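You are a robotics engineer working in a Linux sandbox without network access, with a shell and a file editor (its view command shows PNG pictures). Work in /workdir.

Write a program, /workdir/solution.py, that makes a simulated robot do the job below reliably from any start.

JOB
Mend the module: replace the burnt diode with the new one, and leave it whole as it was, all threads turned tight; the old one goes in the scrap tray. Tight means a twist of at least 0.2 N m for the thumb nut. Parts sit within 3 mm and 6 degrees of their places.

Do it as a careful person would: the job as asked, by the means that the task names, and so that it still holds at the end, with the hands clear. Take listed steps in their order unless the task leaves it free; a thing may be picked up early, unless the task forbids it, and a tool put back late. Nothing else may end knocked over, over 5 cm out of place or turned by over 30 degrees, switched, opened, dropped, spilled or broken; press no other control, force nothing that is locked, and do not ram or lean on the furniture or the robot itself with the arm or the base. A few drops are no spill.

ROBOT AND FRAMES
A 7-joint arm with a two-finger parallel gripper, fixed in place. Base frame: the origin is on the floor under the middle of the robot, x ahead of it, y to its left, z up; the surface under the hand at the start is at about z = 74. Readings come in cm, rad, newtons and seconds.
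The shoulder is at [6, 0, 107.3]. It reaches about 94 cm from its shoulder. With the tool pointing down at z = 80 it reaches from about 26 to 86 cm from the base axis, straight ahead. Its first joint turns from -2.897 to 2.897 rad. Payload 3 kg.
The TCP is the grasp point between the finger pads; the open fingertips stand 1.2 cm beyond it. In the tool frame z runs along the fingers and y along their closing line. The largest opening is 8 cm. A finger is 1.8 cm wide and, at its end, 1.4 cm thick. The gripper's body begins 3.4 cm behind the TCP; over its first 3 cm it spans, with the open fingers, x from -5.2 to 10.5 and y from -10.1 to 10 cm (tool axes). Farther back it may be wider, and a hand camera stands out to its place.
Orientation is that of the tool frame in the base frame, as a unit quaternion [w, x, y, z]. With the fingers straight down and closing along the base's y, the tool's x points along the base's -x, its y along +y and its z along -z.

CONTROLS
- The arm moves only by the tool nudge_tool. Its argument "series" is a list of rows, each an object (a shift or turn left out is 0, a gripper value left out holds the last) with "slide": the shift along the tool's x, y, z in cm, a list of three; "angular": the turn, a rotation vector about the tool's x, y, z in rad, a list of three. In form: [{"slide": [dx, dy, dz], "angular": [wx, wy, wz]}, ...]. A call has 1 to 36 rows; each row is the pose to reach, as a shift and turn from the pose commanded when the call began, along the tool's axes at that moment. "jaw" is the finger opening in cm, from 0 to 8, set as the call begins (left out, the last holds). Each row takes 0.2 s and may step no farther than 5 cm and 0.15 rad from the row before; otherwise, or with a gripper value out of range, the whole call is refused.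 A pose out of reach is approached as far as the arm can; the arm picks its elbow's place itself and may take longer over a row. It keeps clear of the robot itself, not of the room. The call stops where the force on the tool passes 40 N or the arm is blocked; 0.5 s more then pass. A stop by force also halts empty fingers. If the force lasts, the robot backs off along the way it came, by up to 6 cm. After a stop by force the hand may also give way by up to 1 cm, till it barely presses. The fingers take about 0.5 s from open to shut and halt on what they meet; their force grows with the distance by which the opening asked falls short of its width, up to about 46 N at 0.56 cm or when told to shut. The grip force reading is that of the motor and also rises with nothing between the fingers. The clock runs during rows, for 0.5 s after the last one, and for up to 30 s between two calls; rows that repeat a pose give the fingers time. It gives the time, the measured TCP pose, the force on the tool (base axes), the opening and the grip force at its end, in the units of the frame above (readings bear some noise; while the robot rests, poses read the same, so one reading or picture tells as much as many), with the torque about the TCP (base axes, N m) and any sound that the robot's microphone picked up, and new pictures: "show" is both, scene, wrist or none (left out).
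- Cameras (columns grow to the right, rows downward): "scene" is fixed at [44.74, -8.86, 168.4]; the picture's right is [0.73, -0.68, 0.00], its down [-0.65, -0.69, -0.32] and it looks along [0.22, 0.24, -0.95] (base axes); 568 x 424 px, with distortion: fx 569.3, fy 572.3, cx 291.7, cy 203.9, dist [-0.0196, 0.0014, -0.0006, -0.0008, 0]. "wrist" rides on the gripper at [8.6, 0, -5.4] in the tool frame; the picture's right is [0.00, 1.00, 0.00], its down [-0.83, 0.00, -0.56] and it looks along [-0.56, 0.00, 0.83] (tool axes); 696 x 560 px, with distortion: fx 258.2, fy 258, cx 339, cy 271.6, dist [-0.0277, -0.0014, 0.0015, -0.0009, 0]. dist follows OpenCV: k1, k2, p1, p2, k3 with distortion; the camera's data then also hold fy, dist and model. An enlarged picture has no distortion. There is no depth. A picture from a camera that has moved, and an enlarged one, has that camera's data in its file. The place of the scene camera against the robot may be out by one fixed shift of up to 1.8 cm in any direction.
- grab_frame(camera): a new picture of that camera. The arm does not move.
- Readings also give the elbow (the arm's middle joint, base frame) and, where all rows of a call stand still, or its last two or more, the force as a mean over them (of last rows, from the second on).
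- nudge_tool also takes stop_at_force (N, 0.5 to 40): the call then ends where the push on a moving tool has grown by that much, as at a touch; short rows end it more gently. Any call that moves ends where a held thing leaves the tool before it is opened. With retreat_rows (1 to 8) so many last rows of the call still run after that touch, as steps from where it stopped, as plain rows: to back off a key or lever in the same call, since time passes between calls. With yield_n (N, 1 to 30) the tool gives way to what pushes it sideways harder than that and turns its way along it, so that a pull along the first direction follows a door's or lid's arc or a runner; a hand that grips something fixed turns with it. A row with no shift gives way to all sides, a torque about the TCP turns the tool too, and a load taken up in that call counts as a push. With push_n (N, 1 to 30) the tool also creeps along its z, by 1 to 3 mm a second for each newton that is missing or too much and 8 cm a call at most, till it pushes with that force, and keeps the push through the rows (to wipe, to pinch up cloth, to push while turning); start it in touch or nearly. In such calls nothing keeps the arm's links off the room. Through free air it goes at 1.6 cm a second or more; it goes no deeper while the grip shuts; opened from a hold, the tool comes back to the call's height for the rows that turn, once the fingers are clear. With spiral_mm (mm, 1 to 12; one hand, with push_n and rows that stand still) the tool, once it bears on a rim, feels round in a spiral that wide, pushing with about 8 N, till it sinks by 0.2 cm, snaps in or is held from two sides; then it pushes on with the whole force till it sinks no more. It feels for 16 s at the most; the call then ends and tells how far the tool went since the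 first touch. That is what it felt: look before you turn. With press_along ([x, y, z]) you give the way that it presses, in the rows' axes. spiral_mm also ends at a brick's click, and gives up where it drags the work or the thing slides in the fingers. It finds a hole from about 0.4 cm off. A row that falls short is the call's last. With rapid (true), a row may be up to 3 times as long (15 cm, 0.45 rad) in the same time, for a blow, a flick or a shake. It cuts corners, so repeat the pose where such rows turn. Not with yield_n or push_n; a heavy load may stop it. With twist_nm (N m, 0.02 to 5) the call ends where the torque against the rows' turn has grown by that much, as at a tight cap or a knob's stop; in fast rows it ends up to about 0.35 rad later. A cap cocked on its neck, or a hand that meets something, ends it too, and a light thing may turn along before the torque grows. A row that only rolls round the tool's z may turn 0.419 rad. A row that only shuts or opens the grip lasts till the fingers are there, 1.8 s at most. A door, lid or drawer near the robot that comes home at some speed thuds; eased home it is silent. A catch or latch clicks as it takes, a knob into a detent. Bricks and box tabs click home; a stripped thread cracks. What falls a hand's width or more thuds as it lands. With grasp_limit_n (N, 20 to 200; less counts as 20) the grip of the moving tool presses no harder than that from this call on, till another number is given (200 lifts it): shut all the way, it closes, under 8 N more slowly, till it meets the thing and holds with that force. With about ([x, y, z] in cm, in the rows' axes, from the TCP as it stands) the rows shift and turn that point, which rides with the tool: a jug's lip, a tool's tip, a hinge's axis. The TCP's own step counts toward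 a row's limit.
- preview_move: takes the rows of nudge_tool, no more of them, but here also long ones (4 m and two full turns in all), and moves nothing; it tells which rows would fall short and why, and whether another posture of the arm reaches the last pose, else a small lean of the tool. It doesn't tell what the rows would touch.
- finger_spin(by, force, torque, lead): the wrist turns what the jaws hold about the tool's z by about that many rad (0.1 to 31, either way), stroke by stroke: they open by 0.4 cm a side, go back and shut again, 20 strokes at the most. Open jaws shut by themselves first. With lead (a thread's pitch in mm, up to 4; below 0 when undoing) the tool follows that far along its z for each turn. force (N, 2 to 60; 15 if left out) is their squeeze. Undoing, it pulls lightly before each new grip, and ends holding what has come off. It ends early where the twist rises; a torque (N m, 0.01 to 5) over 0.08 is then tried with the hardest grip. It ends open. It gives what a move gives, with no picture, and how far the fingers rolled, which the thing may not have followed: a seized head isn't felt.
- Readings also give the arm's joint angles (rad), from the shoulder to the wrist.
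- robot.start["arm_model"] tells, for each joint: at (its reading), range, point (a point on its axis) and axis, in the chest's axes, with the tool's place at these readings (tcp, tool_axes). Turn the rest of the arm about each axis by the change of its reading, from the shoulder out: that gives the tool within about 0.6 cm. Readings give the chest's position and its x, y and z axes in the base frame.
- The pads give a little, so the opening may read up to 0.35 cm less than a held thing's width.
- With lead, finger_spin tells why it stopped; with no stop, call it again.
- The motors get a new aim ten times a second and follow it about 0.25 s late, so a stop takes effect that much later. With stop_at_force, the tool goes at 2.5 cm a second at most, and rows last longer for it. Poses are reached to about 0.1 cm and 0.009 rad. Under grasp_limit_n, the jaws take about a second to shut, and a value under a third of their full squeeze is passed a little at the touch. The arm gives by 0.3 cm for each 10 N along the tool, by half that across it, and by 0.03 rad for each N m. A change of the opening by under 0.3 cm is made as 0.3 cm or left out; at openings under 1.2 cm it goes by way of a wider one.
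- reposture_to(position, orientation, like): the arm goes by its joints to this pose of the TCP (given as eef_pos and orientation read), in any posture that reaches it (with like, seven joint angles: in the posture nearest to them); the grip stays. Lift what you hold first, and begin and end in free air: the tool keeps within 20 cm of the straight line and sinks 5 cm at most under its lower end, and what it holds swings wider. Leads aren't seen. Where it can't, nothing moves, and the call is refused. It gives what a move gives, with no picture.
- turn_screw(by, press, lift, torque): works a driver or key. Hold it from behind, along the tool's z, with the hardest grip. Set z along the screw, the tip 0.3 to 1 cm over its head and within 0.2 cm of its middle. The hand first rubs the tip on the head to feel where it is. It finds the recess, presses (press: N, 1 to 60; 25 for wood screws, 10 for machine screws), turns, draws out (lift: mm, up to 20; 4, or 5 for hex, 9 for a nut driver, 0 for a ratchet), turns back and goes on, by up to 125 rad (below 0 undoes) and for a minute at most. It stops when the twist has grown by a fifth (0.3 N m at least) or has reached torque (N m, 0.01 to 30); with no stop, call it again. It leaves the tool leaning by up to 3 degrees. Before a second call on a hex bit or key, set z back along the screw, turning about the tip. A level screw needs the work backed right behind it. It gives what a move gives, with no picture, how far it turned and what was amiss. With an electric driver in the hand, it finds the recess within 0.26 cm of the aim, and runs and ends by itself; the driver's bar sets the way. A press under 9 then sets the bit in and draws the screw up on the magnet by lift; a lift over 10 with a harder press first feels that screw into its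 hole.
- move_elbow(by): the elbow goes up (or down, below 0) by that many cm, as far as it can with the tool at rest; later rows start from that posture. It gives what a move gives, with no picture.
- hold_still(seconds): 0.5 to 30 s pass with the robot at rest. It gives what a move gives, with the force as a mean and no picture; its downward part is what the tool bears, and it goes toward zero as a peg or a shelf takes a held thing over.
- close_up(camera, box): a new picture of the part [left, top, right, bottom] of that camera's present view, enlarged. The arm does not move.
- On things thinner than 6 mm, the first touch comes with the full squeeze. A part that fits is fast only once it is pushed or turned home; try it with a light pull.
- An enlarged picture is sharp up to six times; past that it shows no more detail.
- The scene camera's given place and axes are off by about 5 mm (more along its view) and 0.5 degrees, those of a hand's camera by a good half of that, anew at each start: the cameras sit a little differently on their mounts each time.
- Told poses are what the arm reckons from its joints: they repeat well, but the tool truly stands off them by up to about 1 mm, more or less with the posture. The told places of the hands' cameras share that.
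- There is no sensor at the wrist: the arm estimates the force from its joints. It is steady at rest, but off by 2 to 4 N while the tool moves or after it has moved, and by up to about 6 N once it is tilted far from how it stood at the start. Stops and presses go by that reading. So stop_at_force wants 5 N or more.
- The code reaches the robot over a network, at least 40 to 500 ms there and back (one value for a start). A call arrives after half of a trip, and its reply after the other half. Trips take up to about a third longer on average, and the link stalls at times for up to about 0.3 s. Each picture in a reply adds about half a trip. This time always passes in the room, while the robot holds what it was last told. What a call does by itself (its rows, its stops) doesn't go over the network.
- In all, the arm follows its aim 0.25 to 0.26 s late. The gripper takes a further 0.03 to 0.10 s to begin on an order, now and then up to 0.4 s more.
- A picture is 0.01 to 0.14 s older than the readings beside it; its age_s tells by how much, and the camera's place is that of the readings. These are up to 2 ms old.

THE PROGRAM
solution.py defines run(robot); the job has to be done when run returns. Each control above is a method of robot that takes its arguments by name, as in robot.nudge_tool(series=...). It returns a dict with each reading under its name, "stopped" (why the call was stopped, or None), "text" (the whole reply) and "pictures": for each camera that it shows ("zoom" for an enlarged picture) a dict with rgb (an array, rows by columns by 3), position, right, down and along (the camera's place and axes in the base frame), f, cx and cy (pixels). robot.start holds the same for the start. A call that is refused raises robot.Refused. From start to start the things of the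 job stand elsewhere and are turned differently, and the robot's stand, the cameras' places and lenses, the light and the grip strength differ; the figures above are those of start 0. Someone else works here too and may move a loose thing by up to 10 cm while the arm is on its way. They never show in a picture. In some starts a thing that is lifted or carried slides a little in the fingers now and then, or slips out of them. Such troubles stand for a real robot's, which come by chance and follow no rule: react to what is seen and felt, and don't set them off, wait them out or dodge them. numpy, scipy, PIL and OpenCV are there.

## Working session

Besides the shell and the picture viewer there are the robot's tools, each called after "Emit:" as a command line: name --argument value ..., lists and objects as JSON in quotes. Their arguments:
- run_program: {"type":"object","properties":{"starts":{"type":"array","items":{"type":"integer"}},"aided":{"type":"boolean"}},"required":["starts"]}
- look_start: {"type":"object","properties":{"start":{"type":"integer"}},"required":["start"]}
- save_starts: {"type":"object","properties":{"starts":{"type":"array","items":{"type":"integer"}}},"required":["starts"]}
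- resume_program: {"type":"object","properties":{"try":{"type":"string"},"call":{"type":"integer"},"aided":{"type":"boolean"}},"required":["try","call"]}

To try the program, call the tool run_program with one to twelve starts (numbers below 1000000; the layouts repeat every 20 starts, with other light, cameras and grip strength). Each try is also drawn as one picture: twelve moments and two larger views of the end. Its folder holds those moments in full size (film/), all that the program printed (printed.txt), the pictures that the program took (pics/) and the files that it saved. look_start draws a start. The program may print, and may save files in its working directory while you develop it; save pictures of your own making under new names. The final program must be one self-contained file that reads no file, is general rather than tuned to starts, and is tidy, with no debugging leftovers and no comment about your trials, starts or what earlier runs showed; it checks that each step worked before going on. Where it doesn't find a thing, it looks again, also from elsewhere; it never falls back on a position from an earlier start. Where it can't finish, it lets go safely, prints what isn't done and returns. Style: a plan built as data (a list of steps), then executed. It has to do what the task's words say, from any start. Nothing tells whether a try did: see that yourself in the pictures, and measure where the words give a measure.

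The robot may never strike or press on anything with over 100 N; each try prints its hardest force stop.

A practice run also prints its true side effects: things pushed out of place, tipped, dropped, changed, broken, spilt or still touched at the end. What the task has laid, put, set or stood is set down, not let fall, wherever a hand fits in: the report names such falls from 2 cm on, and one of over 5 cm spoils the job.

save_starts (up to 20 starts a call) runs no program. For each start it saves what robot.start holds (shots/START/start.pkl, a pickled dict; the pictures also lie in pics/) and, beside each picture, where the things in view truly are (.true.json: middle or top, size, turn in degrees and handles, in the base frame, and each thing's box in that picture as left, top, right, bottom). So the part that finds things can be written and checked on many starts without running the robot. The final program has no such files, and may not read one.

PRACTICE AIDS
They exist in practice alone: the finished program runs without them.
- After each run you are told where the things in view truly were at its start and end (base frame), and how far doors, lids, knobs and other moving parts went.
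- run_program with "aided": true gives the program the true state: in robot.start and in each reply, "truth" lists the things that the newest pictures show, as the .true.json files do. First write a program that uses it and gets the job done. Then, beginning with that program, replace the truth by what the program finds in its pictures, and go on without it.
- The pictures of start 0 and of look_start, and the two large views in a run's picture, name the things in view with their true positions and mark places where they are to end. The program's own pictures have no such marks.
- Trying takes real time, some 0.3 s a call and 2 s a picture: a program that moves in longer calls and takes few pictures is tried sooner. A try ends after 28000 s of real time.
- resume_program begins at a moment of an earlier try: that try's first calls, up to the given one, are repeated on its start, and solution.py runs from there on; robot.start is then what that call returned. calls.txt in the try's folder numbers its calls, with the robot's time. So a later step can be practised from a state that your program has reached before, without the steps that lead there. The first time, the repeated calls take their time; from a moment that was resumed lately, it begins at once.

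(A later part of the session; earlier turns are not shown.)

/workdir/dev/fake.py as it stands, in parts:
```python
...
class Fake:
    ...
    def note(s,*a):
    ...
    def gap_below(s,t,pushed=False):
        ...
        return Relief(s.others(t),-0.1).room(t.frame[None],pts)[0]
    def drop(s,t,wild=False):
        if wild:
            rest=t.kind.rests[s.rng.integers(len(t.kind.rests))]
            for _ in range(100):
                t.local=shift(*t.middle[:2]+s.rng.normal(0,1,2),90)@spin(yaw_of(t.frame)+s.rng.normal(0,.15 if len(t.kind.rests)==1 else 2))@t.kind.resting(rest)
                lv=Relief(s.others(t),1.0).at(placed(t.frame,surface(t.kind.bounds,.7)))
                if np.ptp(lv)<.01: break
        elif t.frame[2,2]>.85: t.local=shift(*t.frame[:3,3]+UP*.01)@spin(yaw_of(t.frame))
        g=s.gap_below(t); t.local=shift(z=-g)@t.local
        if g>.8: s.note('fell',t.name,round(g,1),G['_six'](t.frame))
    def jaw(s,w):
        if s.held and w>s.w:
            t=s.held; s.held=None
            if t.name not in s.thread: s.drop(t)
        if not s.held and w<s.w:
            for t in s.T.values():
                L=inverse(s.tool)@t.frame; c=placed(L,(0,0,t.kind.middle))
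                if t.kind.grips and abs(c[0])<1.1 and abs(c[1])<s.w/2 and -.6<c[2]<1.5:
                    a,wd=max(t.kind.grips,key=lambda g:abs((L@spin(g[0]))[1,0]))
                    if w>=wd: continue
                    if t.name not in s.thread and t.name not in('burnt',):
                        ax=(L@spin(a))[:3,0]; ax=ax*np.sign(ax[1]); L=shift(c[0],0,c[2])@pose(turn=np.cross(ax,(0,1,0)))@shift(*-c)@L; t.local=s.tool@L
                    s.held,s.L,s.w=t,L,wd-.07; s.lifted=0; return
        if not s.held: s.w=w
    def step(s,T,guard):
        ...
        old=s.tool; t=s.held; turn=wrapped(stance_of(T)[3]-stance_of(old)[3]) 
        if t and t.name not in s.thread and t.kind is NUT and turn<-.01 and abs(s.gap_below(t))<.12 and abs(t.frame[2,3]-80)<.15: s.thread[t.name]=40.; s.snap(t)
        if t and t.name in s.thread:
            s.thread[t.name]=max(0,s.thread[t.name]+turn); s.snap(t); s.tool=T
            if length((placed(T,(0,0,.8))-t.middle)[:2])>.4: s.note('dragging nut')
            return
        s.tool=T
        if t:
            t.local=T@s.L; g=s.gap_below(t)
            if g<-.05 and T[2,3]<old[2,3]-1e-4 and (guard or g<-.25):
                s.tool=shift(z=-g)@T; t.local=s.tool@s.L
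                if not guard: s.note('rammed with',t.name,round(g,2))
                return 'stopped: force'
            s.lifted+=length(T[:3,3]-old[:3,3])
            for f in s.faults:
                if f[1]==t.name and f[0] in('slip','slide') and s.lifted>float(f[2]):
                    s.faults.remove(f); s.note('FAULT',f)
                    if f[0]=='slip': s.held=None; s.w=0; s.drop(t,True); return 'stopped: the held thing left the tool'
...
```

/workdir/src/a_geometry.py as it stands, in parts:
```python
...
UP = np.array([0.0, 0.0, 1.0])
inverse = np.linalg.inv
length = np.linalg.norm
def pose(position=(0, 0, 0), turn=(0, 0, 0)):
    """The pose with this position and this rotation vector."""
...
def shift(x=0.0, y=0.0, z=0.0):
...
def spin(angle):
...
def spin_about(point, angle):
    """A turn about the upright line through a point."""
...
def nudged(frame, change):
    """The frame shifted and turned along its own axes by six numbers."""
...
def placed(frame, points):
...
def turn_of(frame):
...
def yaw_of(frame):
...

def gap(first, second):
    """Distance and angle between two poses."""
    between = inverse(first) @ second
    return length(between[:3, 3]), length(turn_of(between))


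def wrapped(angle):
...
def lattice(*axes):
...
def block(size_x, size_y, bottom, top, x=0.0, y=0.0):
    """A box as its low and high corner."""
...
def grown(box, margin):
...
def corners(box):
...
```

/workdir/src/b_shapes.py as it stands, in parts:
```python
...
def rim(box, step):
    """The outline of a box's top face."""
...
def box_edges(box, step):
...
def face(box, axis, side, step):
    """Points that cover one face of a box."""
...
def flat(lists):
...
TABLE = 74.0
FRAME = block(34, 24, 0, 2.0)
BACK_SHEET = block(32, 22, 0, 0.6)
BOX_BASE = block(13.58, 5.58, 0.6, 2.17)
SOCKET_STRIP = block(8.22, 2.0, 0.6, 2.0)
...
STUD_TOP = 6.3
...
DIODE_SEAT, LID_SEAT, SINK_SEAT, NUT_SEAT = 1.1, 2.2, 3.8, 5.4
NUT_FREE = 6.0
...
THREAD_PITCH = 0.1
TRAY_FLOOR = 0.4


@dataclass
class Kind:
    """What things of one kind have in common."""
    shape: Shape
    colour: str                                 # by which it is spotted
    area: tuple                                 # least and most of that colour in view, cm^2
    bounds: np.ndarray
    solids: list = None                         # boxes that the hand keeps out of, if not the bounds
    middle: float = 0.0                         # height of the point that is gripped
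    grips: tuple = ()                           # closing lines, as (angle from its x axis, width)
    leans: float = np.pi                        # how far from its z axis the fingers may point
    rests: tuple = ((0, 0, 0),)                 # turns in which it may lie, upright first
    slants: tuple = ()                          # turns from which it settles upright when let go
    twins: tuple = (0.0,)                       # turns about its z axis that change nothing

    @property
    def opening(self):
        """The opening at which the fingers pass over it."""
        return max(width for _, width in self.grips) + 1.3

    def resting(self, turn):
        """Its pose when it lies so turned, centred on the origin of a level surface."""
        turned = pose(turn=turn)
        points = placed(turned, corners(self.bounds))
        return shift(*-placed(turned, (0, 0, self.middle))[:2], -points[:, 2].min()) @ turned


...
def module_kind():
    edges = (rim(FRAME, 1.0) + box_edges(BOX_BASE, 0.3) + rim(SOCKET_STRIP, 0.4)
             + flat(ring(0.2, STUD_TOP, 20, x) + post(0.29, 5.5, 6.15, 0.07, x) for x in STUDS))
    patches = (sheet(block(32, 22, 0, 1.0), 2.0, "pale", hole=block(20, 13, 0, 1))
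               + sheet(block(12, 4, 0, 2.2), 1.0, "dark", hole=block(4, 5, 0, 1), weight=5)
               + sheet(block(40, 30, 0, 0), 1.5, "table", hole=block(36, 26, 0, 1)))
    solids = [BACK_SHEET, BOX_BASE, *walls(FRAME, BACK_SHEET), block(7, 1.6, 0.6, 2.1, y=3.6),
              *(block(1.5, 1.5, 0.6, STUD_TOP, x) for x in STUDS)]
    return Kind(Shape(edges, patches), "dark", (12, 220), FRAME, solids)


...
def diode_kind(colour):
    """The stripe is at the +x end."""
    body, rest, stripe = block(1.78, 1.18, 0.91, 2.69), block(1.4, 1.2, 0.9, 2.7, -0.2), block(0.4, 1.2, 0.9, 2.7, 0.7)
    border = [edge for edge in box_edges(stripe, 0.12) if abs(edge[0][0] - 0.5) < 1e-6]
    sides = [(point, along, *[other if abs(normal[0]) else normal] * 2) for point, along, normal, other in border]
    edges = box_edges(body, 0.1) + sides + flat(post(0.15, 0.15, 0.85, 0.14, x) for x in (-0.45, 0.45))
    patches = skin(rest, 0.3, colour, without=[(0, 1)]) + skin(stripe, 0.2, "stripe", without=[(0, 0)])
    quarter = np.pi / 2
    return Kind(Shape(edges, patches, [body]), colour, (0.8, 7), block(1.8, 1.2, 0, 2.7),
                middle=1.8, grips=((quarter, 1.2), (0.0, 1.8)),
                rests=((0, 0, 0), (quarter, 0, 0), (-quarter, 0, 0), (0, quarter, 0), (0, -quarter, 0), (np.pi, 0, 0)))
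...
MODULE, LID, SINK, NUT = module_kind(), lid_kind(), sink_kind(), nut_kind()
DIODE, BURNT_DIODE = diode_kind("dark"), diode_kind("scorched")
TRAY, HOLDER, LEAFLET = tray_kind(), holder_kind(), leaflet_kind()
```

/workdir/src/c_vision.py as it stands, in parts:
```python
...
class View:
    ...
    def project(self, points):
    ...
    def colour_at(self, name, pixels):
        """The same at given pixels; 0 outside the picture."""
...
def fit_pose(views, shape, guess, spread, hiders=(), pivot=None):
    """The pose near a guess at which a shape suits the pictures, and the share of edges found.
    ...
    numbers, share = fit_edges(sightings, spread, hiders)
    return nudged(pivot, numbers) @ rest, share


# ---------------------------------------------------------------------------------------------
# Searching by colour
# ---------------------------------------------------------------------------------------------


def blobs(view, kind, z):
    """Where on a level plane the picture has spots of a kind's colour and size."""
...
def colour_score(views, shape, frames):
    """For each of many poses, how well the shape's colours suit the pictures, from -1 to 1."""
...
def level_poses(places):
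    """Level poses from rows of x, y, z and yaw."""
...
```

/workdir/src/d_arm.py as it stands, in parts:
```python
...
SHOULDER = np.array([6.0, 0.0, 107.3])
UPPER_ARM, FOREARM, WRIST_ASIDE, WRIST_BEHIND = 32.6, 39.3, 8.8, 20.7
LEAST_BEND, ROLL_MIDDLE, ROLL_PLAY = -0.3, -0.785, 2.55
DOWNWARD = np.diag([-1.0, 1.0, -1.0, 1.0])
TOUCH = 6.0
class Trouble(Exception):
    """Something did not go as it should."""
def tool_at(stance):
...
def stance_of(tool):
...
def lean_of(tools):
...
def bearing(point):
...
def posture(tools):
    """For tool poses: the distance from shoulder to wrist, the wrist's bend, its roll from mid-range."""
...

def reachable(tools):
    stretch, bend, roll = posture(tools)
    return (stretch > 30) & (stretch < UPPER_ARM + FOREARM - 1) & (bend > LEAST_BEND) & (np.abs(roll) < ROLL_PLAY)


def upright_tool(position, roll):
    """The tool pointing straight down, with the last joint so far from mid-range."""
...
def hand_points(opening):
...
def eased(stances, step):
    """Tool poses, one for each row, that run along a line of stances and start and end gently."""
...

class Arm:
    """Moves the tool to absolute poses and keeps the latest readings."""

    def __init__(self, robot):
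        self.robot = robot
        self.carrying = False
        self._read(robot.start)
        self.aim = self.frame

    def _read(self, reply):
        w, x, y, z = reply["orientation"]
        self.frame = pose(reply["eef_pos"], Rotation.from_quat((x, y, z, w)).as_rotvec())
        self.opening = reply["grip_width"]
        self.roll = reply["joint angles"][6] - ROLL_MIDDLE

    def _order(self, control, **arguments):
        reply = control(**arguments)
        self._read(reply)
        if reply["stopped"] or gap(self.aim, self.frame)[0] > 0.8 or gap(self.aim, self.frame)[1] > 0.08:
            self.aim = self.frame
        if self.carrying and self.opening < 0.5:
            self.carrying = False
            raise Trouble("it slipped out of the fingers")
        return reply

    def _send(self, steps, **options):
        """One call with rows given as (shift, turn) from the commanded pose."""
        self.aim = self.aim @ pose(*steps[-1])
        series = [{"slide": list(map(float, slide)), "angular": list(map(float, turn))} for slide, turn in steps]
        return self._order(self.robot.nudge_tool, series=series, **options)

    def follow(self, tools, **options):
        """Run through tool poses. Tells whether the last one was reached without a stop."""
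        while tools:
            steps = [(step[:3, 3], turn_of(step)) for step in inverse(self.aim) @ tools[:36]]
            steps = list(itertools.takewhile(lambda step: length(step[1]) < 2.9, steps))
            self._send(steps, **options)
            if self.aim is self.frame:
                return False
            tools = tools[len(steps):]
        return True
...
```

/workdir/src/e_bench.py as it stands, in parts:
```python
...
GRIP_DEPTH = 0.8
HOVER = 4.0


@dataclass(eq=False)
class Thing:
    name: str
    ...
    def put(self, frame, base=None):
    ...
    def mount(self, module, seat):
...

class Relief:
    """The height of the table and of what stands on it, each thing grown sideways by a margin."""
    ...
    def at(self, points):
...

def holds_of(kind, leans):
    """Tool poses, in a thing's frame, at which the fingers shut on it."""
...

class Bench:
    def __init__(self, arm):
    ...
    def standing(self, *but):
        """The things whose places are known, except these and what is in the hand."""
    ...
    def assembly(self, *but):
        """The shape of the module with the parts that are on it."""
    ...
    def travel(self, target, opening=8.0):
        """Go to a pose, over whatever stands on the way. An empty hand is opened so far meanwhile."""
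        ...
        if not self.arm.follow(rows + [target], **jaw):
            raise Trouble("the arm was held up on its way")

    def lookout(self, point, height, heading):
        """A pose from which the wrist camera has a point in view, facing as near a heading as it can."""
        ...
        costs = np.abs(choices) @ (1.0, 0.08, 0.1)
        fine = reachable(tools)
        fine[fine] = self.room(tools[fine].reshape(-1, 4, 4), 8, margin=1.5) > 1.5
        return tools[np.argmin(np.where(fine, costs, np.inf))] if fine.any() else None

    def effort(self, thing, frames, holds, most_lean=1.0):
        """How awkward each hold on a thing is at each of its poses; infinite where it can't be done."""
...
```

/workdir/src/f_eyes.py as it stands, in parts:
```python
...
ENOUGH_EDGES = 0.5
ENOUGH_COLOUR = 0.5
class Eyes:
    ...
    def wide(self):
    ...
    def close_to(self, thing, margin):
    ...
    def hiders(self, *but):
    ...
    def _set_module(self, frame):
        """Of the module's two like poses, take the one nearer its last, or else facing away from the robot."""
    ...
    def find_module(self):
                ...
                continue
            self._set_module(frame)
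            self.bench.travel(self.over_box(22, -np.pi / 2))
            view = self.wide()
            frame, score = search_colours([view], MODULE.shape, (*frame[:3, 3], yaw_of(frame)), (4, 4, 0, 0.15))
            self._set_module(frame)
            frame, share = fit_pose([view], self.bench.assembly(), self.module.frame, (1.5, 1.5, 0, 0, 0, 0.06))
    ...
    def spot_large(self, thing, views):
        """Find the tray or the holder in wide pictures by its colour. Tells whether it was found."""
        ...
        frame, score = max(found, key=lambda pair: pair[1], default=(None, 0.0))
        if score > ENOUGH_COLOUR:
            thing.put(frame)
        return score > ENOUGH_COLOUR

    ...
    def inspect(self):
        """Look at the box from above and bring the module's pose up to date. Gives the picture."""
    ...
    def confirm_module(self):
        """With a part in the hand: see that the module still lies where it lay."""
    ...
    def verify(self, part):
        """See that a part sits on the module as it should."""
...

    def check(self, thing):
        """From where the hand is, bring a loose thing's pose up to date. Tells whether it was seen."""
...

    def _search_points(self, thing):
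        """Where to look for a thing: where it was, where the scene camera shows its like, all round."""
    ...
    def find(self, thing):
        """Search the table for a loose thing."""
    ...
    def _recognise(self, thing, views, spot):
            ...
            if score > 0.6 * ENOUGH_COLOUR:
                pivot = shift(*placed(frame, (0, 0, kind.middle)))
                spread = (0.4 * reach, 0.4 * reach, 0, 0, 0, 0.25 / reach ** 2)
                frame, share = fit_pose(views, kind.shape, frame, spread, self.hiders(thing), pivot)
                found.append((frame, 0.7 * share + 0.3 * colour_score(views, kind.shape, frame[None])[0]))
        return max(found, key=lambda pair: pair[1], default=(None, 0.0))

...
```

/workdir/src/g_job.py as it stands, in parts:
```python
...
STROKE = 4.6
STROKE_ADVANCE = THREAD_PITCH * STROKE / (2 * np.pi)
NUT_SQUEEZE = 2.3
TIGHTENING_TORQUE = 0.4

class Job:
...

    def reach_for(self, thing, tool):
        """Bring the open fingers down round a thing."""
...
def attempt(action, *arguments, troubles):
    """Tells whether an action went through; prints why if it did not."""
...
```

```bash
cd /workdir && cp -r src src_v1 && python - <<'EOF'
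import re
def sub(path,old,new,count=1):
    s=open(path).read(); assert old in s,(path,old); open(path,'w').write(s.replace(old,new,count))
# geometry
sub('src/a_geometry.py','''def gap(first, second):''','''def tilt_of(frame):
    return np.arccos(np.clip(frame[2, 2], -1, 1))


def stood_up(frame):
    return shift(*frame[:3, 3]) @ spin(yaw_of(frame))


def gap(first, second):''')
# shapes
sub('src/b_shapes.py','''    twins: tuple = (0.0,)                       # turns about its z axis that change nothing
''','''    twins: tuple = (0.0,)                       # turns about its z axis that change nothing
    on_pins: bool = False                       # upright, it tips about its x axis at a touch
''')
sub('src/b_shapes.py','''        return max(width for _, width in self.grips) + 1.3
''','''        return max(width for _, width in self.grips) + FINGER_PLAY
''')
sub('src/b_shapes.py','''TRAY_FLOOR = 0.4
''','''TRAY_FLOOR = 0.4
FINGER_PLAY = 1.3
''')
sub('src/b_shapes.py','''                middle=1.8, grips=((quarter, 1.2), (0.0, 1.8)),''','''                middle=2.0, grips=((quarter, 1.2), (0.0, 1.8)), on_pins=True,''')
sub('src/b_shapes.py','''    edges = (rim(FRAME, 1.0) + box_edges(BOX_BASE, 0.3) + rim(SOCKET_STRIP, 0.4)
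''','''    edges = (box_edges(FRAME, 1.5) + rim(block(32, 22, 0, 2.0), 1.5) + box_edges(BOX_BASE, 0.3) + rim(SOCKET_STRIP, 0.4)
''')
# vision
sub('src/c_vision.py','''    return nudged(pivot, numbers) @ rest, share
''','''    return nudged(pivot, numbers) @ rest, share


def fit_simplest(views, shape, guess, spreads, hiders=(), pivot=None):
    """Of fits with more and more freedom, the first that is about as good as any."""
    fits = [fit_pose(views, shape, guess, spread, hiders, pivot) for spread in spreads]
    best = max(share for _, share in fits)
    return next(fit for fit in fits if fit[1] > best - 0.08)
''')
# arm
sub('src/d_arm.py','LEAST_BEND, ROLL_MIDDLE, ROLL_PLAY = -0.3, -0.785, 2.55','LEAST_BEND, ROLL_MIDDLE, ROLL_PLAY = -0.2, -0.785, 2.55')
sub('src/d_arm.py','''def reachable(tools):
    stretch, bend, roll = posture(tools)
    return (stretch > 30) & (stretch < UPPER_ARM + FOREARM - 1) & (bend > LEAST_BEND) & (np.abs(roll) < ROLL_PLAY)
''','''def reachable(tools, spare=0.15):
    stretch, bend, roll = posture(tools)
    return (stretch > 30) & (stretch < UPPER_ARM + FOREARM - spare) & (bend > LEAST_BEND) & (np.abs(roll) < ROLL_PLAY)
''')
s=open('src/d_arm.py').read()
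s=s[:s.index('class Arm:')]+'''class Arm:
    """Moves the tool to absolute poses. Keeps the measured pose (frame) and the commanded one (aim)."""

    def __init__(self, robot):
        self.robot = robot
        self.carrying = self.halted = False
        self._read(robot.start)
        self.aim = self.frame

    def _read(self, reply):
        w, x, y, z = reply["orientation"]
        self.frame = pose(reply["eef_pos"], Rotation.from_quat((x, y, z, w)).as_rotvec())
        self.opening = reply["grip_width"]
        self.roll = reply["joint angles"][6] - ROLL_MIDDLE

    def _order(self, control, aim=None, **arguments):
        """One call, after which the commanded pose is this aim, or else wherever the tool has got to."""
        reply = control(**arguments)
        self._read(reply)
        self.halted = aim is None or bool(reply["stopped"]) or np.greater(gap(aim, self.frame), (0.8, 0.08)).any()
        self.aim = self.frame if self.halted else aim
        if self.carrying and (self.opening < 0.5 or "left the tool" in (reply["stopped"] or "")):
            self.carrying = False
            raise Trouble("it slipped out of the fingers")
        return reply

    def _send(self, steps, **options):
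        """One call with rows given as (shift, turn) from the commanded pose."""
        series = [{"slide": list(map(float, slide)), "angular": list(map(float, turn))} for slide, turn in steps]
        return self._order(self.robot.nudge_tool, self.aim @ pose(*steps[-1]), series=series, **options)

    def follow(self, tools, **options):
        """Run through tool poses. Tells whether the last one was reached without a stop."""
        while tools:
            steps = [(step[:3, 3], turn_of(step)) for step in inverse(self.aim) @ tools[:36]]
            steps = list(itertools.takewhile(lambda step: length(step[1]) < 2.9, steps))
            self._send(steps, **options)
            if self.halted:
                return False
            tools = tools[len(steps):]
        return True

    def trim(self):
        """In free air: let the commanded pose, which is only reckoned, drift towards the measured one."""
        miss = inverse(self.aim) @ self.frame
        self.aim = self.aim @ pose(0.3 * miss[:3, 3], 0.3 * turn_of(miss))

    def line_to(self, target):
        """The stances here and at a target, with the turn between them inside the last joint's range."""
        start, end = stance_of(self.aim), stance_of(target)
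        turn = wrapped(bearing(end) - bearing(start)) - (posture(target)[2] - self.roll)
        end[3] = start[3] + turn + wrapped(end[3] - start[3] - turn)
        return np.array([start, end])

    def move(self, target, step=1.5):
        if max(gap(self.aim, target)) > 0.002 and not self.follow(eased(self.line_to(target), step) + [target]):
            raise Trouble("the arm was held up")

    def rise(self, height, step=1.5):
        self.move(shift(z=height) @ self.aim, step)

    def feel(self, way, careful=0.6):
        """Shift by a vector, slowly on its last part, until something is touched. Tells whether it was."""
        start, span = self.aim, length(way)
        quick = max(span - careful, 0.0)
        marks = [*np.linspace(0, quick, int(np.ceil(quick / 0.45)) + 1)[1:],
                 *np.linspace(quick, span, int(np.ceil((span - quick) / 0.15)) + 1)[1:]]
        if self.follow([shift(*way * mark / span) @ start for mark in marks], stop_at_force=TOUCH):
            return False
        self.aim = shift(*way * ((self.frame - start)[:3, 3] @ way) / span ** 2) @ start
        return True

    def feel_down(self, target, beyond=0.0):
        """Sink to a pose, and so far beyond it, until something is touched. Gives the height left over it."""
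        self.move(shift(z=self.aim[2, 3] - target[2, 3]) @ target)
        for _ in range(3):
            before = self.aim[2, 3] - target[2, 3]
            touched = self.feel(-UP * (before + beyond), 0.6 + beyond)
            height = self.frame[2, 3] - target[2, 3]
            if not touched or height < 0.15 or height > before - 0.1:
                break
        return height

    def press_down(self, force):
        """Push straight down, feeling round for a way in if there is none."""
        along = (-self.frame[2, :3]).tolist()
        self._order(self.robot.nudge_tool, series=[{}] * 10, push_n=force, spiral_mm=3, press_along=along)

    def set_jaw(self, opening):
        self.carrying = False
        self._send([(np.zeros(3), np.zeros(3))] * 2, jaw=opening)

    def stroke(self, angle, advance, opening):
        """Set the fingers, then roll about the tool's z while advancing along it."""
        count = int(np.ceil(abs(angle) / 0.4))
        shares = np.arange(count + 1) / count
        self._send([((0, 0, advance * share), (0, 0, angle * share)) for share in shares], jaw=opening)

    def spin_fingers(self, **arguments):
        return self._order(self.robot.finger_spin, **arguments)["text"]


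'''
open('src/d_arm.py','w').write(s)

s=open('src/e_bench.py').read()
s=s.replace('''HOVER = 4.0
''','''HOVER = 4.0
MOST_LEAN = 1.0
PROP_TILT = 0.085
PIVOT_COST, REGRIP_COST = 1.5, 3.0
''')
a,b=s.index('@dataclass\nclass Places:'),s.index('class Relief:')
s=s[:a]+'''@dataclass
class Places:
    """Poses, in the frame of a base, at which a thing may be let go, and what speaks against each."""
    base: Thing
    local: np.ndarray
    costs: np.ndarray = 0.0
    most_lean: float = MOST_LEAN
    best_roll: float = 0.0

    @property
    def frames(self):
        return self.base.frame @ self.local


@dataclass
class Grip:
    tool: np.ndarray                            # where the fingers shut
    hold: np.ndarray                            # the tool's pose in the thing's frame once they have
    width: float
    opening: float
    cost: float = 0.0


'''+s[b:]
a,b=s.index('def holds_of('),s.index('class Bench:')
s=s[:a]+'''def holds_of(kind, leans, grips=None):
    """Tool poses, in a thing's frame, at which the fingers shut on it."""
    return np.array([tool_at([0, 0, kind.middle, angle + side, 0, 0]) @ pose(turn=(0, lean, 0)) @ shift(z=-GRIP_DEPTH)
                     for angle, _ in grips or kind.grips for side in (-np.pi / 2, np.pi / 2)
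                     for lean in leans if abs(lean) <= kind.leans])


def may_pivot(kind, holds):
    """Whether a thing so held can stand on its pins between the fingers while they turn upright."""
    return kind.on_pins & (np.abs(holds[..., 1, 1]) > 0.9) & (lean_of(holds) < MOST_LEAN)


'''+s[b:]
s=s.replace('''            raise Trouble("the arm was held up on its way")
''','''            raise Trouble("the arm was held up on its way")
        self.arm.trim()
''').replace("fine = reachable(tools)\n","fine = reachable(tools, spare=1.0)\n")
s=s[:s.index('    def effort(')]+'''    # ----- choosing grips and places

    def effort(self, thing, tools, opening, most_lean=MOST_LEAN, best_roll=0.0):
        """How awkward each of some tool poses at a thing is; infinite where the hand can't be."""
        lean, (stretch, bend, roll) = lean_of(tools), posture(tools)
        effort = (3 * lean + 0.1 * (roll - best_roll) ** 2
                  + 1.5 * np.maximum(stretch - 70, 0) + 5 * np.maximum(0.1 - bend, 0))
        fine = (lean < most_lean) & (np.abs(tools[..., 2, 1]) < 0.45)
        fine[fine] = reachable(tools[fine]) & reachable(shift(z=HOVER) @ tools[fine])
        points, others = hand_points(opening), self.standing(thing)
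        fine[fine] = Relief(others, 0.25).room(tools[fine], points) > 0.08
        effort[fine] += 0.5 * (Relief(others, 1.0).room(tools[fine], points) < 0)
        return np.where(fine, effort, np.inf)

    def _costs(self, thing, places, holds):
        """What it costs to let a thing go at each of some places from each of some holds."""
        tools = places.frames[:, None] @ holds
        effort = self.effort(thing, tools, thing.kind.opening, places.most_lean, places.best_roll)
        return effort + np.reshape(places.costs, (-1, 1))

    def _onward(self, thing, places, holds):
        """What it costs to bring a thing from each of some holds to the best place without leaving it."""
        costs = self._costs(thing, places, holds).min(0)
        return np.where(np.isinf(costs) & may_pivot(thing.kind, holds), PIVOT_COST + 3 * lean_of(holds), costs)

    def choose(self, thing, places):
        """The best of some places for the thing as it is held, or None."""
        costs = self._costs(thing, places, inverse(thing.local)[None])[:, 0]
        return places.frames[costs.argmin()] if np.isfinite(costs).any() else None

    def _grips(self, thing, frame, line):
        """The grips along one closing line that bring a thing to this pose as the fingers shut."""
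        angle, width = line
        twist = max(gap(frame, thing.frame)[1], abs((frame @ spin(angle))[2, 0]))
        if twist > 0.45:
            return []
        opening = min(width + FINGER_PLAY + 4.4 * twist, 8)
        tools = frame @ holds_of(thing.kind, np.radians(np.arange(-180, 180, 5)), [line])
        tools = tools[lean_of(tools) < MOST_LEAN]
        lifts = np.clip(0.3 - Relief(self.standing(thing), 0.25).room(tools, hand_points(opening)), 0, 0.6)
        tools[:, :3, 3] += lifts[:, None] * (UP - tools[:, :3, 1] * tools[:, 2:3, 1])
        costs = self.effort(thing, tools, opening) + 3 * lifts + 6 * twist
        return [Grip(tool, inverse(frame) @ tool, width, opening, cost)
                for tool, cost in zip(tools, costs) if np.isfinite(cost)]

    def plan_grip(self, thing, places=None):
        """The best grip on a thing where it lies, with an eye to where it is to go."""
        grips = flat(self._grips(thing, thing.frame, line) for line in thing.kind.grips)
        if thing.kind.on_pins and thing.base is None and tilt_of(thing.frame) < 0.8:
            grips += flat(self._grips(thing, stood_up(thing.frame) @ pose(turn=(tilt, 0, 0)), thing.kind.grips[0])
                          for tilt in np.linspace(-0.4, 0.4, 9))
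        if not grips:
            raise Trouble(f"the fingers can't get at the {thing.name}")
        costs, holds = np.array([grip.cost for grip in grips]), np.array([grip.hold for grip in grips])
        if places is not None:
            onward = self._onward(thing, places, holds)
            if np.isinf(onward).all():
                onward = self._costs(thing, self.stopovers(thing, places), holds).min(0)
            costs += np.minimum(onward, 100)
        return grips[costs.argmin()]

    def free_spots(self, thing, turn, count):
        """Level poses on the module's frame, so turned, where the table or the back sheet is bare."""
        near = placed(inverse(self.module.frame), thing.middle) / 3 + (0, -2, 0)
        spots = lattice(np.arange(-48, 49, 1.5), np.arange(-36, 37, 1.5), [0.0])
        spots = spots[np.argsort(length((spots - near)[:, :2], axis=1))]
        footprint = placed(spin(turn), face(grown(thing.kind.bounds, 2.4), 2, 0, 1.0) * (1, 1, 0))
        around = placed(self.module.frame, spots[:, None] + footprint)
        levels = Relief(self.standing(thing), 0.4).at(around) - TABLE
        bare = np.max([view.colour_at("table", view.project(around)) for view in self.overviews], 0) > 0
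        free = (np.abs(levels - BACK_SHEET[1, 2]) < 0.01).all(1) | ((levels == 0) & bare).all(1)
        for other in self.standing(thing):
            if other.base is None and other.kind is DIODE:
                free &= length((around - other.middle)[..., :2], axis=2).min(1) > 9
        free &= length((around.mean(1) - SHOULDER)[:, :2], axis=1) < 76
        places = np.column_stack([spots[:, :2], levels[:, 0], np.full(len(spots), turn)])[free]
        return level_poses(places[:3 * count:3]), 0.05 * length((places[:, :3] - near)[:3 * count:3], axis=1)

    def props(self, diode):
        """Poses on the module at which a diode on its pins leans against the inside of the frame."""
        wall, sheet_top = BACK_SHEET[1, 1:]
        off = diode.kind.bounds[1, 1] / np.cos(PROP_TILT) + (FRAME[1, 2] - sheet_top) * np.tan(PROP_TILT)
        feet = [spin(side) @ shift(x, off - wall, sheet_top) for side in (0, np.pi) for x in np.linspace(-12, 12, 9)]
        relief, before = Relief(self.standing(diode)), face(block(6, 3, 0, 0, y=1.5), 2, 0, 0.5)
        feet = [foot for foot in feet if np.ptp(relief.at(placed(self.module.frame @ foot, before))) == 0]
        return [foot @ pose(turn=(PROP_TILT, 0, 0)) @ spin(turn) for foot in feet for turn in (0, np.pi)]

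    def parking(self, thing):
        """Places nearby at which a part can wait, upright if that can be done."""
        kind, options = thing.kind, []
        small = length(kind.bounds[1, :2]) < 3
        lies = [(kind.resting(kind.rests[0]), 20.0 * kind.on_pins)]
        lies += [(shift(z=0.3) @ kind.resting(rest), 6.0) for rest in kind.rests[1:]]
        lies += [(kind.resting(slant), 0.7) for slant in kind.slants]
        for way in (0.0,) if small else (0.0, np.pi / 2):
            for spot, far in zip(*self.free_spots(thing, way, 7)):
                options += [(spot @ spin(turn) @ lie, far + cost)
                            for turn in np.arange(0, 6.2, np.pi / 6 if small else np.pi) for lie, cost in lies]
        if kind.on_pins:
            options += [(prop, 0.03 * abs(prop[0, 3])) for prop in self.props(thing)]
        if not options:
            raise Trouble(f"there is no free place for the {thing.name}")
        return Places(self.module, *map(np.array, zip(*options)))

    def settled(self, thing, frames):
        """The poses in which a thing comes to rest when it is let go in these."""
        frames = np.array([stood_up(frame) if tilt_of(frame) < 0.6 else frame for frame in frames])
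        levels = Relief(self.standing(thing)).at(frames[:, :3, 3])
        frames[:, 2, 3] += levels - (frames[:, 2, :3] @ corners(thing.kind.bounds).T + frames[:, 2, 3:]).min(1)
        return frames

    def stopovers(self, thing, places):
        """Places at which a part can be left to be gripped anew, costed with the whole way on to other places."""
        parking = self.parking(thing)
        holds = holds_of(thing.kind, np.radians(np.arange(-180, 180, 15)), thing.kind.grips[:2])
        leaving = self._costs(thing, parking, holds)
        taking = self.effort(thing, shift(z=0.5) @ self.settled(thing, parking.frames)[:, None] @ holds,
                             thing.kind.opening)
        onward = self._onward(thing, places, holds)
        for _ in range(3):
            after = np.minimum((taking + onward).min(1), 50) + REGRIP_COST
            onward = np.minimum(onward, (leaving + after[:, None]).min(0))
        return Places(self.module, parking.local, parking.costs + after)

    def footings(self, diode, hold):
        """Places at which a diode can stand while the fingers turn to another hold."""
        spots, _ = self.free_spots(diode, 0.0, 12)
        places = Places(self.module, np.array([spot @ spin(turn) for spot in spots for turn in NUT.twins]))
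        places.costs = self._costs(diode, places, hold[None])[:, 0]
        return places


'''
open('src/e_bench.py','w').write(s)

# eyes
sub('src/f_eyes.py','''            self._set_module(frame)
            frame, share = fit_pose([view], self.bench.assembly(), self.module.frame, (1.5, 1.5, 0, 0, 0, 0.06))
            if score > ENOUGH_COLOUR and share > ENOUGH_EDGES / 2:
                self._set_module(frame)
''','''            if score > ENOUGH_COLOUR:
                self._set_module(frame)
''')
s=open('src/f_eyes.py').read()
a,b=s.index('    def check(self, thing):'),s.index('    def _search_points(')
s=s[:a]+'''    def _fit_loose(self, views, thing, guess, reach, turn):
        """Fit a thing that lies about so. Gives its pose, the share of edges found and its colour score."""
        kind, upright = thing.kind, tilt_of(guess) < 0.6
        turn = 0.0 if kind is NUT and upright else turn
        spreads, pivot = [(reach, reach, 0, 0, 0, turn)], shift(*placed(guess, (0, 0, kind.middle)))
        if kind.on_pins and upright:
            spreads, pivot = [*spreads, (reach, reach, 0, 0.3, 0, turn)], stood_up(guess)
        frame, share = fit_simplest(views, kind.shape, guess, spreads, self.hiders(thing), pivot)
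        return frame, share, colour_score(views, kind.shape, frame[None])[0]

    def check(self, thing):
        """From where the hand is, bring a loose thing's pose up to date. Tells whether it was seen."""
        turn = 0.7 / max(length(thing.kind.bounds[1]), 4)
        frame, share, score = self._fit_loose([self.close_to(thing, 1.0)], thing, thing.frame, 0.7, turn)
        thing.known = share > ENOUGH_EDGES and score > 0.6 * ENOUGH_COLOUR
        if thing.known:
            thing.put(frame)
        return thing.known

    def check_in_hand(self, thing):
        """Bring up to date how a thing sits in the fingers. Tells whether that could be seen."""
        pivot = self.arm.frame @ shift(*placed(thing.local, (0, 0, thing.kind.middle)))
        spreads = np.outer((0.12, 0.4, 1), (0.6, 0.1, 0.6, 0.0, 0.2, 0.0 if thing.kind is NUT else 0.04))
        frame, share = fit_simplest([self.close_to(thing, 0.8)], thing.kind.shape, thing.frame, spreads, pivot=pivot)
        if share > ENOUGH_EDGES:
            thing.put(frame, self.arm)
        return share > ENOUGH_EDGES

'''+s[b:]
open('src/f_eyes.py','w').write(s)
sub('src/f_eyes.py','''                pivot = shift(*placed(frame, (0, 0, kind.middle)))
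                spread = (0.4 * reach, 0.4 * reach, 0, 0, 0, 0.25 / reach ** 2)
                frame, share = fit_pose(views, kind.shape, frame, spread, self.hiders(thing), pivot)
                found.append((frame, 0.7 * share + 0.3 * colour_score(views, kind.shape, frame[None])[0]))
''','''                frame, share, score = self._fit_loose(views, thing, frame, 0.4 * reach, 0.25 / reach ** 2)
                found.append((frame, 0.7 * share + 0.3 * score))
''')

s=open('src/g_job.py').read()
a,b=s.index('    def reach_for('),s.index('@dataclass\nclass Step:')
s=s[:a]+'''    def reach_for(self, thing, tool, opening):
        """Bring the open fingers down round a thing."""
        self.bench.travel(shift(z=HOVER) @ tool, opening)
        if self.arm.feel_down(tool) > 0.3:
            thing.known = thing.base is self.module
            raise Trouble(f"the fingers met something on their way to the {thing.name}")

    def seize(self, thing, grip):
        """Shut the fingers on a thing and lift it clear."""
        self.arm.set_jaw(0)
        if abs(self.arm.opening - grip.width + 0.08) > 0.3:
            thing.known = thing.base is self.module
            self.let_go(grip.opening)
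            raise Trouble(f"the fingers missed the {thing.name}")
        miss = (inverse(grip.tool) @ self.arm.frame)[:3, 3] * (1, 0, 1)
        thing.put(self.arm.frame @ inverse(grip.hold @ shift(*miss)), self.arm)
        self.arm.carrying = True
        self.lift()

    def lift(self):
        room = self.bench.room([self.arm.aim], self.arm.opening, margin=0.5)[0]
        self.arm.rise(np.clip(1.2 - room, 2, 8), step=0.6)

    def let_go(self, opening):
        self.arm.set_jaw(opening)
        self.arm.rise(HOVER, step=1.0)

    def pick(self, thing, places=None):
        for _ in range(5):
            if thing.base is self.module:
                self.eyes.inspect()
            else:
                self.locate(thing)
                before = thing.frame
                self.bench.travel(shift(z=HOVER) @ self.bench.plan_grip(thing, places).tool,
                                  min(thing.kind.opening + 2, 8))
                if not self.eyes.check(thing) or gap(before, thing.frame)[0] > 0.5:
                    continue
            grip = self.bench.plan_grip(thing, places)
            self.reach_for(thing, grip.tool, grip.opening)
            self.seize(thing, grip)
            return
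        raise Trouble(f"the {thing.name} does not stay in one place")

    def hover(self, thing, places, height):
        """Hold a thing so high over the best of some places. Gives that place, or None if none suits its hold."""
        for _ in range(3):
            goal, before = self.bench.choose(thing, places), thing.local
            if goal is None:
                return None
            self.bench.travel(shift(z=height) @ goal @ inverse(thing.local))
            if not self.eyes.check_in_hand(thing):
                raise Trouble(f"the {thing.name} has turned in the fingers")
            if gap(before, thing.local)[1] < 0.05:
                break
        return goal

    def bring(self, thing, places, height):
        """Fetch a thing to above one of some places, changing grip on the way where that is needed."""
        for _ in range(8):
            if not self.bench.held:
                if places.base is self.module:
                    self.eyes.inspect()
                self.pick(thing, places)
            goal = self.hover(thing, places, height)
            if goal is not None:
                return goal
            if may_pivot(thing.kind, inverse(thing.local)):
                self.pivot(thing)
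            else:
                self.set_down(thing, self.bench.stopovers(thing, places))
        raise Trouble(f"no grip on the {thing.name} suits its place")

    def lower(self, thing, goal):
        """Sink a held thing on to a place till it bears. Gives how far above the place it has stopped."""
        return self.arm.feel_down(goal @ inverse(thing.local), beyond=0.7)

    def stand(self, thing, goal):
        """Bring a held thing to bear on the level place under it."""
        if self.lower(thing, goal) > 0.6:
            raise Trouble(f"something is in the way under the {thing.name}")

    def leave(self, thing, goal):
        thing.put(self.bench.settled(thing, [goal])[0])
        self.let_go(thing.kind.opening)

    def pivot(self, diode):
        """Stand a diode on its pins and turn the loosened fingers upright round it."""
        line = diode.kind.grips[0]
        hold = min(holds_of(diode.kind, [0.0], [line]), key=lambda hold: gap(hold, inverse(diode.local))[1])
        goal = self.hover(diode, self.bench.footings(diode, hold), HOVER - 1)
        if goal is None:
            raise Trouble(f"there is no place to stand the {diode.name} on")
        self.stand(diode, goal)
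        diode.put(goal)
        self.arm.set_jaw(line[1] + 0.45)
        self.arm.move(goal @ hold, step=0.5)
        self.seize(diode, Grip(goal @ hold, hold, line[1], diode.kind.opening))

    def prop(self, diode, goal):
        """Feel for the frame with a tilted diode, and stand it just short of that, so that it tips against it."""
        towards = goal[:3, 2] * (1, 1, 0) / np.sin(PROP_TILT)
        self.stand(diode, shift(*-0.6 * towards) @ goal)
        self.arm.rise(0.15)
        for _ in range(2):
            self.arm.feel(towards * (towards @ (goal - diode.frame)[:3, 3] + 0.35), careful=1.5)
        pressed = towards @ (self.arm.aim - self.arm.frame)[:3, 3]
        self.arm.move(shift(*-(PROP_GAP + pressed) * towards - 0.12 * UP) @ self.arm.aim)

    def set_down(self, thing, places):
        goal = self.hover(thing, places, HOVER - 1)
        if goal is None:
            raise Trouble(f"the {thing.name} can't be set down as it is held")
        if np.isclose(tilt_of(goal), PROP_TILT):
            self.prop(thing, goal)
        else:
            self.stand(thing, goal)
        self.leave(thing, goal)

    def put_aside(self, thing):
        """See to it that a part lies clear of the box."""
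        if thing.base is None:
            self.locate(thing)
            if placed(thing.frame, corners(thing.kind.bounds))[:, 2].min() < TABLE + 1.0:
                return
        if not self.bench.held:
            self.pick(thing)
        self.set_down(thing, self.bench.parking(thing))

    def seat(self, part, places, height, force):
        """Fetch a part and lower it on to the module, pressing it home with this force if it stops short."""
        goal = self.bring(part, places, height)
        self.eyes.confirm_module()
        if self.lower(part, goal) > 0.15:
            self.arm.press_down(force)
        if part.kind in (LID, SINK):
            self.lower(part, shift(z=goal[2, 3] - part.frame[2, 3]) @ part.frame)
        if abs(part.frame[2, 3] - goal[2, 3]) > 0.22:
            raise Trouble(f"the {part.name} does not go home")

    # ----- nuts

    def over_stud(self, nut, roll):
        return upright_tool(nut.middle + GRIP_DEPTH * UP, roll)

    def unscrew(self, nut):
        self.eyes.inspect()
        self.reach_for(nut, self.over_stud(nut, STROKE / 2), NUT.opening)
        while nut.local[2, 3] + STROKE_ADVANCE < NUT_FREE:
            self.arm.stroke(-STROKE, -STROKE_ADVANCE, NUT_SQUEEZE)
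            if abs(self.arm.opening - NUT_WIDTH) > 0.25:
                raise Trouble(f"the fingers missed the {nut.name}")
            nut.local = shift(z=STROKE_ADVANCE) @ nut.local
            self.arm.stroke(STROKE, 0, NUT.opening)
            self.arm.move(self.over_stud(nut, STROKE / 2))
        for _ in range(4):
            if "come off" in self.arm.spin_fingers(by=-15, force=30, lead=-10 * THREAD_PITCH):
                self.seize(nut, Grip(self.arm.frame, holds_of(NUT, [0.0])[0], NUT_WIDTH, NUT.opening))
                return
        raise Trouble(f"the {nut.name} does not come off")

    def start_thread(self, nut):
        """Set a nut on its stud and give it the first stroke, about its own axis."""
        free = shift(z=NUT_FREE - NUT_SEAT) @ nut.seat
        places = Places(self.module, np.array([free @ spin(turn) for turn in NUT.twins]),
                        most_lean=0.15, best_roll=0.3 - STROKE / 2)
        self.seat(nut, places, 2.0, 8)
        tool, axis = self.arm.aim, nut.middle
        angle = STROKE / 2 - posture(tool)[2]
        shares = np.linspace(0, 1, int(angle / 0.14) + 2)[1:]
        self.arm.follow([shift(z=-0.08 - STROKE_ADVANCE * share) @ spin_about(axis, -angle * share) @ tool
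                         for share in shares])
        nut.put(self.module.frame @ shift(z=-STROKE_ADVANCE * angle / STROKE) @ free, self.module)
        self.arm.set_jaw(NUT.opening)
        self.arm.move(self.over_stud(nut, STROKE / 2))

    def run_down(self, nut):
        """Turn a started nut down and tight."""
        while nut.local[2, 3] - STROKE_ADVANCE > NUT_SEAT:
            self.arm.stroke(-STROKE, 0, NUT.opening)
            self.arm.move(self.over_stud(nut, -STROKE / 2))
            self.arm.stroke(STROKE, STROKE_ADVANCE, NUT_SQUEEZE)
            nut.local = shift(z=-STROKE_ADVANCE) @ nut.local
        self.arm.stroke(-STROKE, 0, NUT.opening)
        nut.local = nut.seat
        for _ in range(5):
            self.arm.move(self.over_stud(nut, -STROKE / 2))
            told = self.arm.spin_fingers(by=12, force=50, lead=10 * THREAD_PITCH, torque=TIGHTENING_TORQUE)
            if "twist at the wrist rose" in told or "turns too hard" in told:
                self.let_go(NUT.opening)
                return
        raise Trouble(f"the {nut.name} does not come tight")

    # ----- the steps of the plan

    def survey(self):
        self.eyes.survey()

    def locate(self, thing):
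        if not thing.known:
            self.eyes.find(thing)

    def take_off_nut(self, nut):
        if nut.base is self.module:
            self.unscrew(nut)
        self.put_aside(nut)

    def read_sink(self):
        self.eyes.read_sink()

    def read_diodes(self):
        self.eyes.read_diodes()

    def scrap(self, diode):
        tray = self.bench["scrap tray"]
        lies = [spin(turn) @ diode.kind.resting(rest) for turn in np.arange(8) * np.pi / 4 for rest in diode.kind.rests]
        for _ in range(5):
            self.locate(tray)
            self.locate(diode)
            if diode.base is None and (np.abs(placed(inverse(tray.frame), diode.middle)) < TRAY.bounds[1]).all():
                return
            before = tray.frame
            goal = self.bring(diode, Places(tray, shift(z=TRAY_FLOOR) @ np.array(lies)), HOVER + 1)
            tray.known = self.eyes.spot_large(tray, [self.eyes.wide()])
            if tray.known and gap(before, tray.frame)[0] < 1.5:
                self.stand(diode, goal)
                self.leave(diode, goal)
                self.eyes.check(diode)
        raise Trouble(f"the {diode.name} is not in the tray")

    def fit(self, part, force):
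        if part.base is self.module:
            self.put_aside(part)
        self.seat(part, Places(self.module, part.seat[None], most_lean=0.25), STUD_TOP + 0.8 - part.seat[2, 3], force)
        part.mount(self.module, part.seat)
        self.let_go(part.kind.opening)
        self.eyes.verify(part)

    def screw_on(self, nut):
        if nut.base is self.module:
            self.take_off_nut(nut)
        self.start_thread(nut)
        self.run_down(nut)
        self.eyes.verify(nut)

    def withdraw(self):
        point = self.arm.aim[:3, 3] * (0.8, 0.8, 0) + (TABLE + 25) * UP
        self.bench.travel(upright_tool(point, np.clip(self.arm.roll, -2, 2)))

    # ----- after a trouble

    def lay_down(self, thing):
        """Lower a thing on to a free spot however it sits in the fingers."""
        spots, _ = self.bench.free_spots(thing, yaw_of(inverse(self.module.frame) @ thing.frame), 1)
        for spot in self.module.frame @ spots:
            self.bench.travel(shift(*spot[:3, 3] + 7 * UP - thing.middle) @ self.arm.aim)
        self.arm.feel_down(shift(z=TABLE + 1.3 - self.arm.aim[2, 3]) @ self.arm.aim)

    def recover(self):
        """Get back to an empty hand in free air."""
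        thing = self.bench.held
        if self.arm.carrying:
            self.lift()
            if attempt(self.put_aside, thing, troubles=Trouble):
                return
        if self.arm.carrying:
            self.lay_down(thing)
        if self.bench.held:
            thing.put(thing.frame)
            thing.known = False
        self.let_go(min(self.arm.opening + FINGER_PLAY, 8))


'''+s[b:]
s=s.replace("NUT_SQUEEZE = 2.3\n","NUT_WIDTH, NUT_SQUEEZE = NUT.grips[0][1], 2.3\nPROP_GAP = 0.17\n")
open('src/g_job.py','w').write(s)
sub('src/b_shapes.py','@dataclass\nclass Kind:','@dataclass(eq=False)\nclass Kind:')
# fake: toppling and propping
sub('dev/fake.py','''        elif t.frame[2,2]>.85: t.local=''','''        elif t.kind.on_pins and t.frame[2,2]>.85 and not (t.frame[2,3]>74.9 and t.frame[2,3]<76.3):
            L=inverse(s.T['module'].frame)@t.frame; d=11-abs(L[1,3]); toward=L[1,2]*np.sign(L[1,3])
            if opening<2.0: t.local=stood_up(t.frame)
            elif toward>0.02 and .62+1.4*toward<d<1.12 and abs(L[0,0])>.98:
                th=np.interp(d,[.6,.92,1.15],[0,.218,.35]); t.local=stood_up(t.frame)@pose(turn=(-th*np.sign(L[1,3])*np.sign(L[0,0]),0,0)); t.local[2,3]=74.6; s.note('propped',round(np.degrees(th))); return
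            else:
                sg=s.rng.choice([-1,1]) if d>3 or d<0 else np.sign(L[1,3])*np.sign(L[0,0]); t.local=stood_up(t.frame)@shift(0,-sg*2,1)@t.kind.resting((sg*np.pi/2,0,0)); s.note('toppled',t.name,round(d,2),round(toward,2)); t.local=shift(z=-s.gap_below(t))@t.local; return
        elif t.frame[2,2]>.85: t.local=''')
sub('dev/fake.py','def drop(s,t,wild=False):','def drop(s,t,wild=False,opening=8):')
sub('dev/fake.py','if t.name not in s.thread: s.drop(t)','if t.name not in s.thread: s.drop(t,opening=w)')
sub('dev/fake.py','''            t.local=T@s.L; g=s.gap_below(t)
''','''            t.local=T@s.L; L=inverse(s.T['module'].frame)@t.frame
            if t.kind.on_pins and L[2,2]>.98 and L[2,3]<1.2 and 9<abs(L[1,3])<11.5:
                over=abs(L[1,3])+.6+1.4*L[1,2]*np.sign(L[1,3])-11
                if over>0: s.T['module'].local=s.T['module'].frame@shift(y=over*np.sign(L[1,3]))
                g=L[2,3]-.6
            else: g=s.gap_below(t)
''')
EOF
grep -n "\.cmd=s.tool; return s.reply(None if" dev/fake.py | cut -c1-120; (for s in 7 6; do timeout 280 python dev/fake.py $s; done) 2>&1 | cut -c1-600 & (for s in 4 8; do timeout 280 python dev/fake.py $s; done) 2>&1 | cut -c1-600; wait
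```

```text
194:            if why: s.cmd=s.tool; return s.reply(None if why=='short' else why)
691s screw the first thumb nut on: The module is mended.
694s screw the first thumb nut on: END cpu 30s
seed 4 OK ['328s toppled burnt 8.43 0.0']
677s screw the first thumb nut on: The module is mended.
680s screw the first thumb nut on: END cpu 30s
seed 8 OK ['325s toppled burnt 3.16 -0.0']
692s screw the first thumb nut on: The module is mended.
696s screw the first thumb nut on: END cpu 30s
seed 7 OK ['322s toppled burnt 4.0 -0.0']
695s screw the first thumb nut on: The module is mended.
698s screw the first thumb nut on: END cpu 30s
seed 6 OK ['329s toppled burnt 10.14 -0.0']
```

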